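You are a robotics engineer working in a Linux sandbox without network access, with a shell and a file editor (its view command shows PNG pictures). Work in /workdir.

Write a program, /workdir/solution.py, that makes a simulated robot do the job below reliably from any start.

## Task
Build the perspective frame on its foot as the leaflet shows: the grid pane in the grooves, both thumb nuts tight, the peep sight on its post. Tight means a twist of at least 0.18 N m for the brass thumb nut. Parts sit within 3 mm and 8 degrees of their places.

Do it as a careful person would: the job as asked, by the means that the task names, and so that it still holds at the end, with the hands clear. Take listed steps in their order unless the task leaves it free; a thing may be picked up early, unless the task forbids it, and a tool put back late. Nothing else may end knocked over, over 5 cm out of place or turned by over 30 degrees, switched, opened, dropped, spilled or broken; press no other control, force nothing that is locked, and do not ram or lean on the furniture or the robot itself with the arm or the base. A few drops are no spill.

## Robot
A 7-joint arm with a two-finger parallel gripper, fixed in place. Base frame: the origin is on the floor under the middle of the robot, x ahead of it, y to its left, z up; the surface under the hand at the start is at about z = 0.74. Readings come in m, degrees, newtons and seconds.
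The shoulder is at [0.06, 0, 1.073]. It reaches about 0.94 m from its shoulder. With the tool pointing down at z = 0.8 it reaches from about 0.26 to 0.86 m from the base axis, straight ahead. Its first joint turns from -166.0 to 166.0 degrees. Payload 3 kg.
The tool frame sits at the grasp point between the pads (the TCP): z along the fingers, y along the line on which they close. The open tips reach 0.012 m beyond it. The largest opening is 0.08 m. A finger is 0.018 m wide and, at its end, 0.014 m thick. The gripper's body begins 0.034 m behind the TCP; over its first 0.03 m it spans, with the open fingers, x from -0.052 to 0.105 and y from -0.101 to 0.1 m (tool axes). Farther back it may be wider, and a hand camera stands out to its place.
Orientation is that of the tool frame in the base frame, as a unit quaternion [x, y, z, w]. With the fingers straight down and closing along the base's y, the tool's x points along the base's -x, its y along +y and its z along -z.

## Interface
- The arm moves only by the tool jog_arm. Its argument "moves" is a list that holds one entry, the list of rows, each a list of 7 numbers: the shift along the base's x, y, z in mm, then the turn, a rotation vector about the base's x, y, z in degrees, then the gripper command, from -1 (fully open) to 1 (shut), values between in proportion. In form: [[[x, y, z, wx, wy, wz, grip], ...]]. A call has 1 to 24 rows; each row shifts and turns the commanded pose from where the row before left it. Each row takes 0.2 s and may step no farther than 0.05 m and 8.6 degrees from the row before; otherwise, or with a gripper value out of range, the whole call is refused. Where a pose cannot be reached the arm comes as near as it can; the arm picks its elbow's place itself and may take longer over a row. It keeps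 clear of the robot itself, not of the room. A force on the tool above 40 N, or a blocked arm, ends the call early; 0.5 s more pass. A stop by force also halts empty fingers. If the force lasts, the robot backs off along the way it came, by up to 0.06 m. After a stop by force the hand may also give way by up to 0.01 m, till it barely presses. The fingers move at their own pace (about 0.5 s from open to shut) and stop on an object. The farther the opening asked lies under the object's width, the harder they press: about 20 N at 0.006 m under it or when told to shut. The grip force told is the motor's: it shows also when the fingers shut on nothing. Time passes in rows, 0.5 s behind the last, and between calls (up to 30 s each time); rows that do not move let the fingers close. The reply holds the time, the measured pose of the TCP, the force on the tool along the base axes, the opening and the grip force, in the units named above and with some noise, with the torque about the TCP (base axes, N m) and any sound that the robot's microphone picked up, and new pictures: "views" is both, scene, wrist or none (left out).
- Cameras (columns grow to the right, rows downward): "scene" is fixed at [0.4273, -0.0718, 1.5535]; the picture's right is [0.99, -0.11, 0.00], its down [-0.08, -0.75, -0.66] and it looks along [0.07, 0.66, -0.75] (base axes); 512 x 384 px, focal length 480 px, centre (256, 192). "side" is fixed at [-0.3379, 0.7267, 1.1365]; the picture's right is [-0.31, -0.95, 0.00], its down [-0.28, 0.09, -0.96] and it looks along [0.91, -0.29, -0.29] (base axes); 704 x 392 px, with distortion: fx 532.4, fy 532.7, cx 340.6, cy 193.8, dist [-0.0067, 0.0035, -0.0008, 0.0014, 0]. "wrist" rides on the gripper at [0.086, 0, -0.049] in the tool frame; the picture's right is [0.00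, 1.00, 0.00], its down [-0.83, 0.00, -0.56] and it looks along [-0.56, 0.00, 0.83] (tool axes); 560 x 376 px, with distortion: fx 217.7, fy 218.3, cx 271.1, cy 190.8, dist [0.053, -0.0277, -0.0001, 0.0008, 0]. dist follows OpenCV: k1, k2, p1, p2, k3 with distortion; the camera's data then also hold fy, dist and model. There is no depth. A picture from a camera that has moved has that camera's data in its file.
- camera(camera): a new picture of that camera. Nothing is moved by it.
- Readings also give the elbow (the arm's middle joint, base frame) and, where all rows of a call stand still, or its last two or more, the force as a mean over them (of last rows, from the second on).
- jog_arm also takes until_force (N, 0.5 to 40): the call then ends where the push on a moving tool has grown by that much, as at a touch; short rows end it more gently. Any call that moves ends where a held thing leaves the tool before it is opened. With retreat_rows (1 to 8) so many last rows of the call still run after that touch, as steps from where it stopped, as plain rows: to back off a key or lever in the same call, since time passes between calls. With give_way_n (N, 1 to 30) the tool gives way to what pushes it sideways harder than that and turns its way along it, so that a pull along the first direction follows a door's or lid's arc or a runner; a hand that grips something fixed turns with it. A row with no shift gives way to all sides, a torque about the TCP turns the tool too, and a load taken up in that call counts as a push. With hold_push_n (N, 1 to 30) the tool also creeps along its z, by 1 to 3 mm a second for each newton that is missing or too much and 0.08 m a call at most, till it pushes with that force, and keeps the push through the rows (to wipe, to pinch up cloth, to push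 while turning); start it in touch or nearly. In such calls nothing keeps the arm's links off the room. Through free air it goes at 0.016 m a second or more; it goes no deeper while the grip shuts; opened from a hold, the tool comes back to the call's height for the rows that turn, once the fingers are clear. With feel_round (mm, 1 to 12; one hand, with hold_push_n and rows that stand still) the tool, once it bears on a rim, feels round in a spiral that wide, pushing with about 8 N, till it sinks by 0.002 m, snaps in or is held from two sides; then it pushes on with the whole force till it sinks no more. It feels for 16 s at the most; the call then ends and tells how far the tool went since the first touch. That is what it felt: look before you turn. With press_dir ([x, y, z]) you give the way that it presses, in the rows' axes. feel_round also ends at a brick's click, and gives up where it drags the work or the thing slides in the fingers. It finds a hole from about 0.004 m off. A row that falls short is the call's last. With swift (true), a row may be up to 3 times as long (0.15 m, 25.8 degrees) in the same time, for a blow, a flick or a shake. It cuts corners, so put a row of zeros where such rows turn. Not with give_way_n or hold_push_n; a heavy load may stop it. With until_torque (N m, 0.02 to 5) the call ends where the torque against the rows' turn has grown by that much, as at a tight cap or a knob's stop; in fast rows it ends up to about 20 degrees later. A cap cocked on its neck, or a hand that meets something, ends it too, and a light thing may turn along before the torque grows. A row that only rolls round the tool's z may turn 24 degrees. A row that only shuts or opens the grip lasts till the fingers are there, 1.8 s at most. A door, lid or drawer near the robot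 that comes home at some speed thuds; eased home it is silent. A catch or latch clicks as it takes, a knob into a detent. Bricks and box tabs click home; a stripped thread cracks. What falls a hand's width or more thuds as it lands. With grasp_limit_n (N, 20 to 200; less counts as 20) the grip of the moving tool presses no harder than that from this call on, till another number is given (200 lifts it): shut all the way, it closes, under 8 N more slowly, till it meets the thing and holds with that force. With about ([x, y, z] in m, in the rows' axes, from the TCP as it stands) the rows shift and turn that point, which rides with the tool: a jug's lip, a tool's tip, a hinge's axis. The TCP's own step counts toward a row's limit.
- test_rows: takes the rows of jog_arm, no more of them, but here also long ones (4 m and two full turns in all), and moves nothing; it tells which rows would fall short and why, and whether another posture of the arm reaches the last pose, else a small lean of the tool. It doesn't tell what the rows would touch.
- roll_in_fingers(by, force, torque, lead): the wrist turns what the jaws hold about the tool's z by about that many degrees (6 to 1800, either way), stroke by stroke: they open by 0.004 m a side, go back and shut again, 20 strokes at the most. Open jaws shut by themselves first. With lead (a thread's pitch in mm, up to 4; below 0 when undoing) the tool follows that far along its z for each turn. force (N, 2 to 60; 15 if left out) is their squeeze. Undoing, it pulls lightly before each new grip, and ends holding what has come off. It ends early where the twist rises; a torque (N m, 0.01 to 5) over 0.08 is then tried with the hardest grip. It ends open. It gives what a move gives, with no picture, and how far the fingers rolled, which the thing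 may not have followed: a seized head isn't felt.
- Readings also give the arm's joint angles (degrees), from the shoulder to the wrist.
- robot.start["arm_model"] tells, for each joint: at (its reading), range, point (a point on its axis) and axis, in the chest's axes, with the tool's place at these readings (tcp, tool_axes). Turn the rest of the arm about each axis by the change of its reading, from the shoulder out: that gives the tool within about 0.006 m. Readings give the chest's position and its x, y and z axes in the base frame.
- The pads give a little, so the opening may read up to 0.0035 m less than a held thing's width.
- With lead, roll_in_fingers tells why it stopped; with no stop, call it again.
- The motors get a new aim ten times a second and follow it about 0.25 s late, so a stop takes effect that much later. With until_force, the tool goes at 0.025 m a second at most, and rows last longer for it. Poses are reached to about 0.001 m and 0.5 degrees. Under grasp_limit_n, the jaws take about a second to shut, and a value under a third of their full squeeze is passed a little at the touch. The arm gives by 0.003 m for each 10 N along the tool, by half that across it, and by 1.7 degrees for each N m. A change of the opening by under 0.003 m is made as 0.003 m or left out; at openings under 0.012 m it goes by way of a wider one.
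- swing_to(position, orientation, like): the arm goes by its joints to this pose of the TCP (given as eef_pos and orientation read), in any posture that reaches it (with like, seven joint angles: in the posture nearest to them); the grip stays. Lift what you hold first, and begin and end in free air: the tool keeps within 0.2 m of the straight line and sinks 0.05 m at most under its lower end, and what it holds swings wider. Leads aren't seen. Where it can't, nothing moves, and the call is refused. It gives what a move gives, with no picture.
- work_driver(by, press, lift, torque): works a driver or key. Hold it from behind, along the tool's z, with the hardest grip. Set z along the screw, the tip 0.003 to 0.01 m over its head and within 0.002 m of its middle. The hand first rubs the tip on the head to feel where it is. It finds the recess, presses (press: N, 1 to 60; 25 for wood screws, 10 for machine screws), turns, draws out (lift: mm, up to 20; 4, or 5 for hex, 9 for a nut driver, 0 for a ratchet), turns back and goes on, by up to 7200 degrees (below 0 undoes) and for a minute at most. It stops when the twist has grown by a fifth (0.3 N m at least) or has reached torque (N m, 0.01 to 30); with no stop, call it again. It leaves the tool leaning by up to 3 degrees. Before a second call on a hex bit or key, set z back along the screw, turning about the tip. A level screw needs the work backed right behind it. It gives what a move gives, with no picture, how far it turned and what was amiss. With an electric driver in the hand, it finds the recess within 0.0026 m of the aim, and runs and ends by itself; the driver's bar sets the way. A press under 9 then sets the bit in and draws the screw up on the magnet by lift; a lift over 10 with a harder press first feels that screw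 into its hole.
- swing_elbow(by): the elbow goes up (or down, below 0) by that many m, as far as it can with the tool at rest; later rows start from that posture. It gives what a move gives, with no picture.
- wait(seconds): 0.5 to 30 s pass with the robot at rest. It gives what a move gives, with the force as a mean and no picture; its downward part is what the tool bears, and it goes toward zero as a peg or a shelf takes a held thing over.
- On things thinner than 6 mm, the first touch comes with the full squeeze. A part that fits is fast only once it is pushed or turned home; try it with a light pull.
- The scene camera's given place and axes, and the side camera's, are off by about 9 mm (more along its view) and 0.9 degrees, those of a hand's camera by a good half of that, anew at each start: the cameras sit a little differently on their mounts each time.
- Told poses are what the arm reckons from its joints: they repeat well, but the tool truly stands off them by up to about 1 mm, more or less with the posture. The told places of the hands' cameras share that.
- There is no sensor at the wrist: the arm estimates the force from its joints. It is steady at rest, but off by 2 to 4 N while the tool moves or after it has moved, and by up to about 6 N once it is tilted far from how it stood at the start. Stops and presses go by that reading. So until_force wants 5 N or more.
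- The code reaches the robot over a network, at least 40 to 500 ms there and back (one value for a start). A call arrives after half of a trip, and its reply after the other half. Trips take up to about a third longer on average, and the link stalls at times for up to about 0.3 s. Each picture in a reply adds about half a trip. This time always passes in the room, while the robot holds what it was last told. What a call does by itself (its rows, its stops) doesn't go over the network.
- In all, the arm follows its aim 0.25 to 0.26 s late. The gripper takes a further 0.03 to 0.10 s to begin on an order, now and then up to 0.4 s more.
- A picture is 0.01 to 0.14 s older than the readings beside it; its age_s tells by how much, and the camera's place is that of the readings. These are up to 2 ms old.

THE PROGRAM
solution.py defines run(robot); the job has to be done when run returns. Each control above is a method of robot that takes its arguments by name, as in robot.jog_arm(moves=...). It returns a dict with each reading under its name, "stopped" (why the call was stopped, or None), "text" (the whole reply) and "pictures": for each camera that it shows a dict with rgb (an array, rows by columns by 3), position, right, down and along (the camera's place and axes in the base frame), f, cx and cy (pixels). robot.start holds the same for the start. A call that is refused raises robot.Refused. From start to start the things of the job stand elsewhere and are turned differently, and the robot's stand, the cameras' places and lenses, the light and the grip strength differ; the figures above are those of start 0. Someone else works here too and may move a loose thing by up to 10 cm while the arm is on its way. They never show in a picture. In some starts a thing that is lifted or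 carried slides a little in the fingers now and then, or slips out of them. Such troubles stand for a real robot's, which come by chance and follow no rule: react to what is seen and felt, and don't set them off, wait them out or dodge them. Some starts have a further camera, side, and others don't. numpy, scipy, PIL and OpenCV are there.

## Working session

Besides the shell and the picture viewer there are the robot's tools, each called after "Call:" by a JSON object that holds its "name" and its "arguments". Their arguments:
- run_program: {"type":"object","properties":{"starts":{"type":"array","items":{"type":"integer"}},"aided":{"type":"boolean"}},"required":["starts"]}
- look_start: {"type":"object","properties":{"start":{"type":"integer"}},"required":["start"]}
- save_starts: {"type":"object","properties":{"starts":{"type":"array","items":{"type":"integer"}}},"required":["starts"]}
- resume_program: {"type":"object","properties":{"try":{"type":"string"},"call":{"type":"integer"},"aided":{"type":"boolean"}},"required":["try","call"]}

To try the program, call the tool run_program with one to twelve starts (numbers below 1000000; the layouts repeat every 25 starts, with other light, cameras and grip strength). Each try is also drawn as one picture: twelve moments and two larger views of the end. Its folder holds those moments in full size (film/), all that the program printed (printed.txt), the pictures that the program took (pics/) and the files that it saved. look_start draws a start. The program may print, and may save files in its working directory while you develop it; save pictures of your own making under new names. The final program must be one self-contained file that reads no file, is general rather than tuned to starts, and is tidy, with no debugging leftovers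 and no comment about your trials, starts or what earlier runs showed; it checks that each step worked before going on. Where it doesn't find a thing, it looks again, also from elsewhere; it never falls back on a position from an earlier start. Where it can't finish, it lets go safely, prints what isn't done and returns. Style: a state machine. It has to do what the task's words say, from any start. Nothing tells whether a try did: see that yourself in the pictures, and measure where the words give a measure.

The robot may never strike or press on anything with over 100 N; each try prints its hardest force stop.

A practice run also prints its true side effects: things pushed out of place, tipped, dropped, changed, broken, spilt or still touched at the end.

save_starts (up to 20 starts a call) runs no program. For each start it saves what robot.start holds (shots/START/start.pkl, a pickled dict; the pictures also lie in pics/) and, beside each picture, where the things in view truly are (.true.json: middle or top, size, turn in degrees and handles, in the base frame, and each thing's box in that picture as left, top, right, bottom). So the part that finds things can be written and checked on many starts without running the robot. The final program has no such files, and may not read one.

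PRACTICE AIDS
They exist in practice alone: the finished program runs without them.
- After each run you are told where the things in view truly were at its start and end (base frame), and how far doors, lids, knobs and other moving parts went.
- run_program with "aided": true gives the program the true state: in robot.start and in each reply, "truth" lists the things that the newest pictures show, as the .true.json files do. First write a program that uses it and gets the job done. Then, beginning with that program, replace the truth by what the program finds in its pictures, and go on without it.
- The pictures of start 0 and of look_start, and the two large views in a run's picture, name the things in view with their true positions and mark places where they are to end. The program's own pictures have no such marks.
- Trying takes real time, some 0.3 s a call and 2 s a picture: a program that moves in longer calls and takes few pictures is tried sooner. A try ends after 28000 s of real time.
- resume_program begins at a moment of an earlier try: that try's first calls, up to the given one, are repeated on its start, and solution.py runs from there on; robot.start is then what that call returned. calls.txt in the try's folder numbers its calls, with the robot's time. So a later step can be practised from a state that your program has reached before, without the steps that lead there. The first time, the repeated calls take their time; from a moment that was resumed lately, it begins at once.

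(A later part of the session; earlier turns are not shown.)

View /tmp/recA.png

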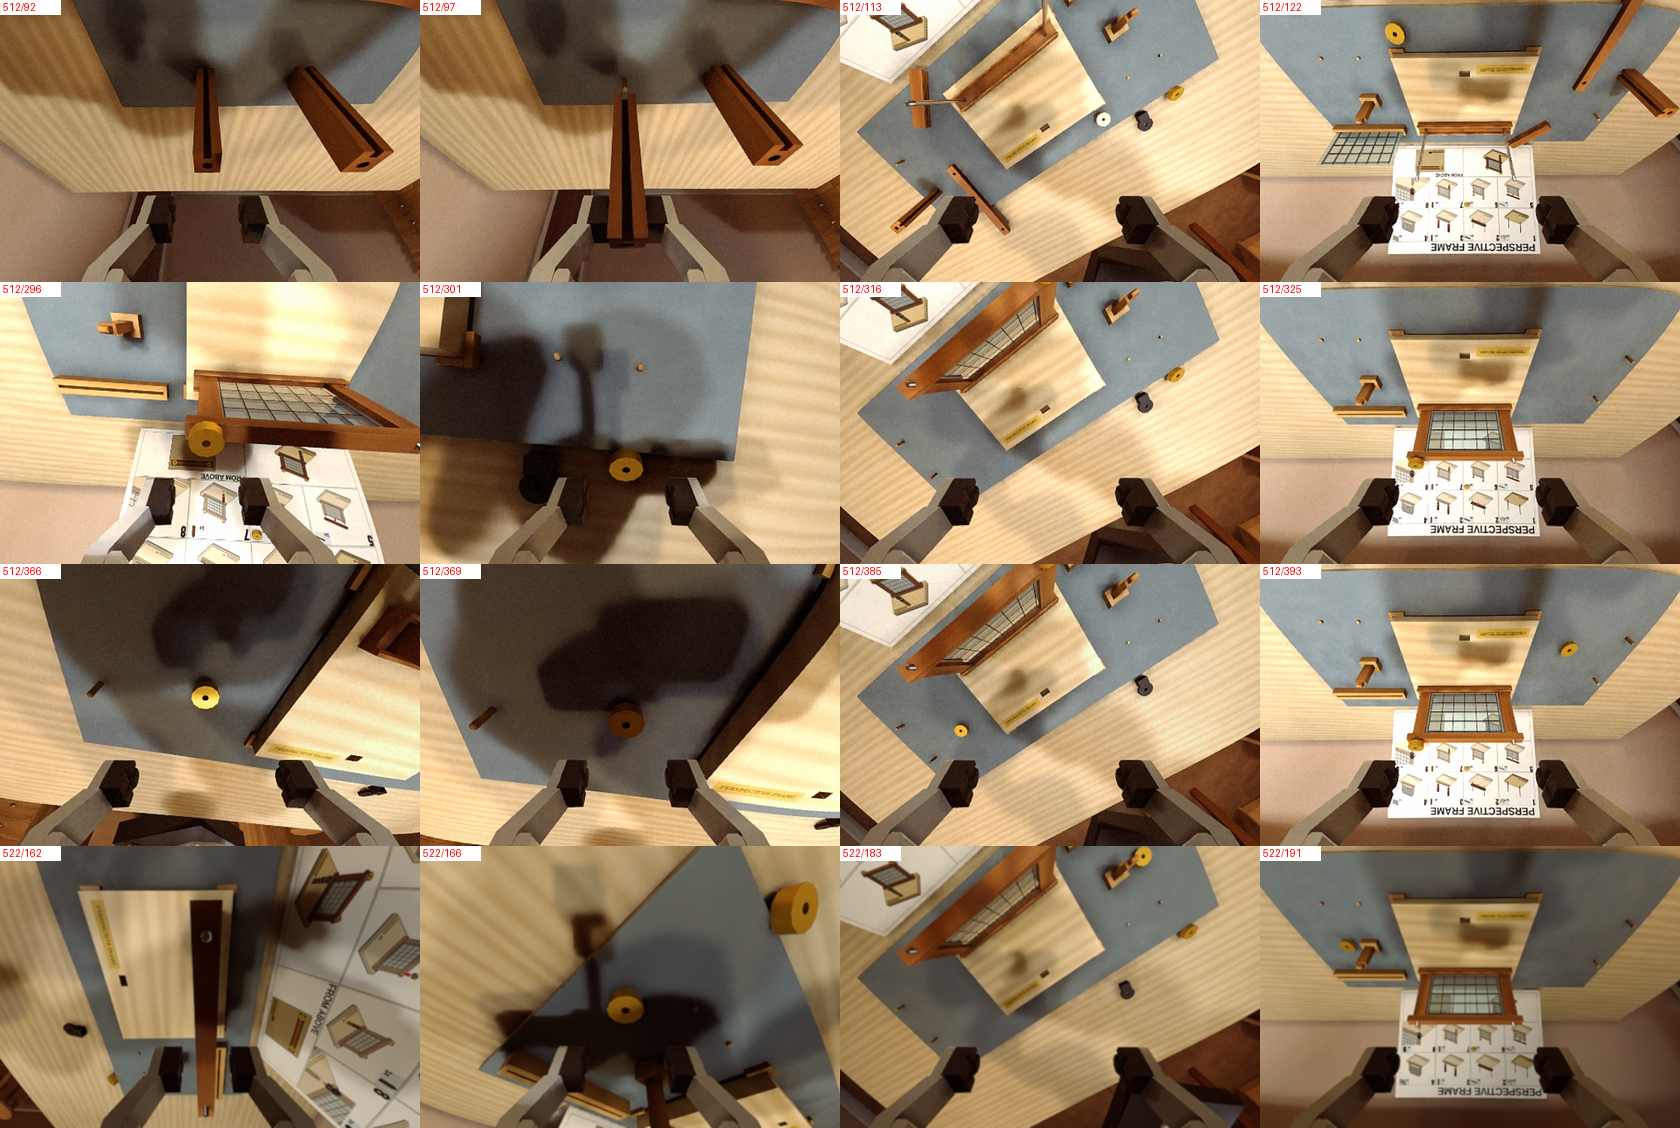

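View /tmp/recB.png

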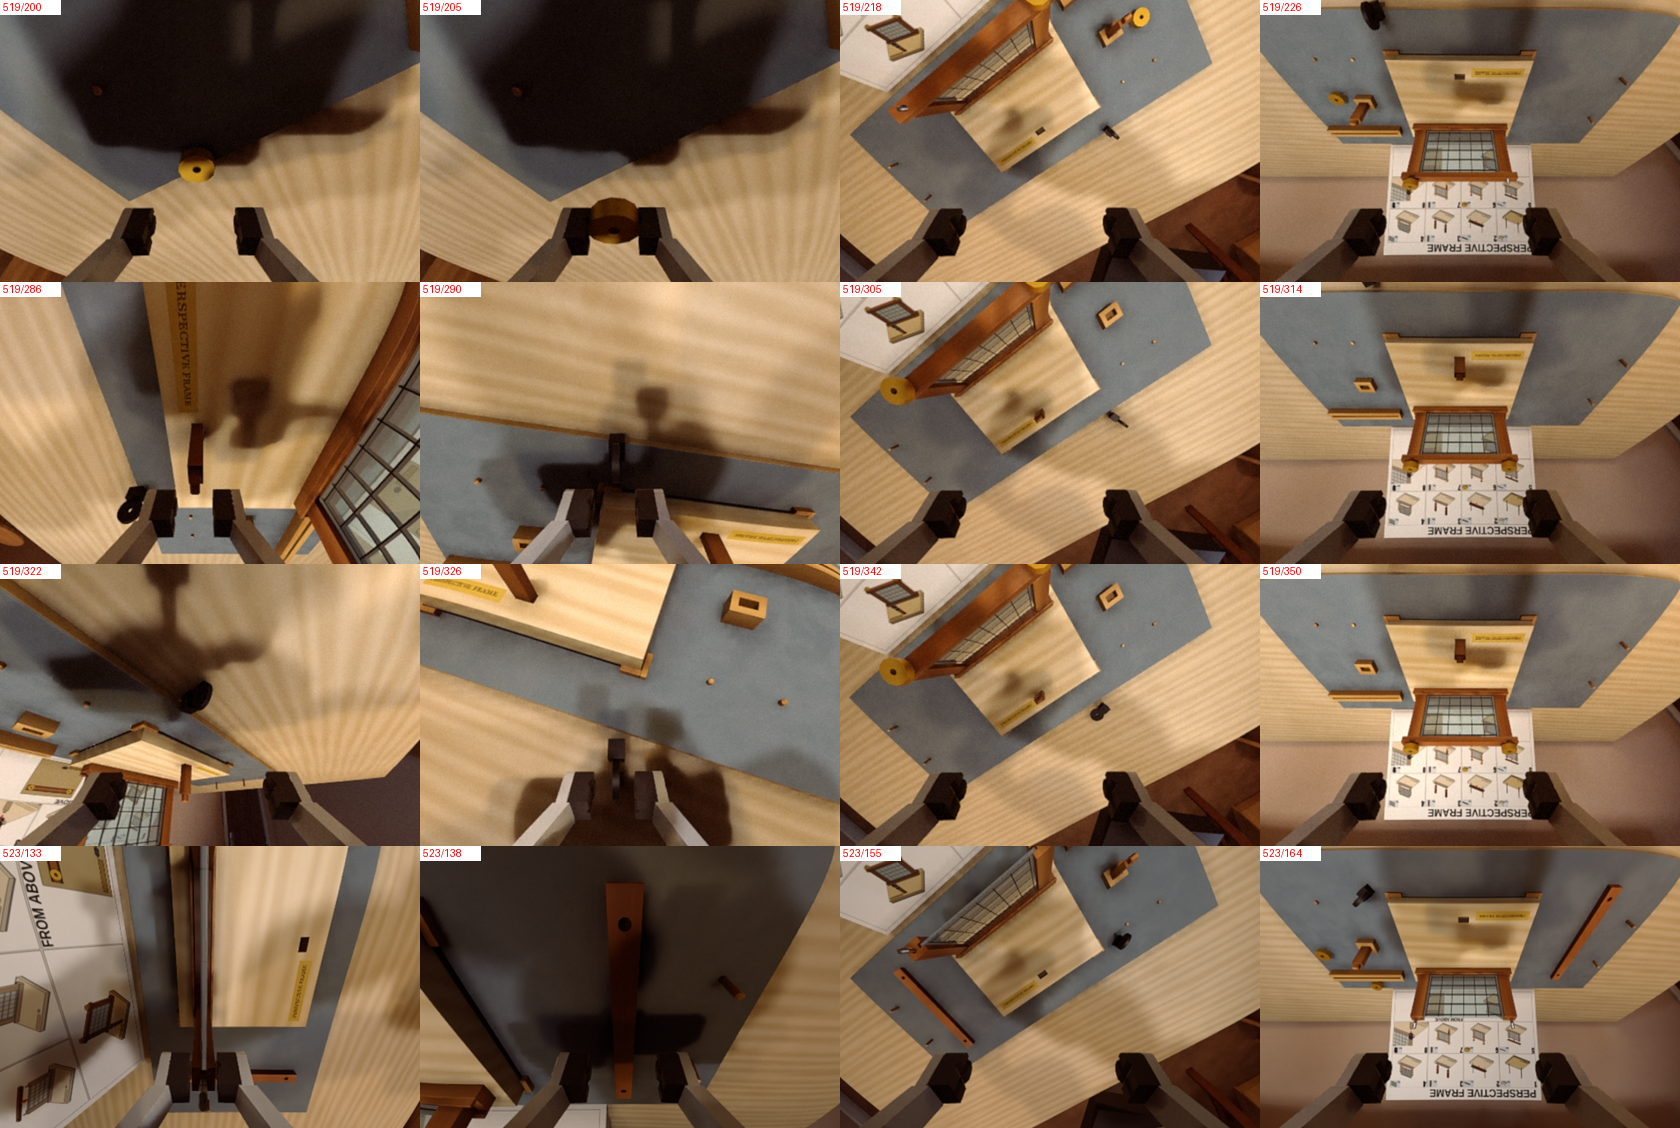

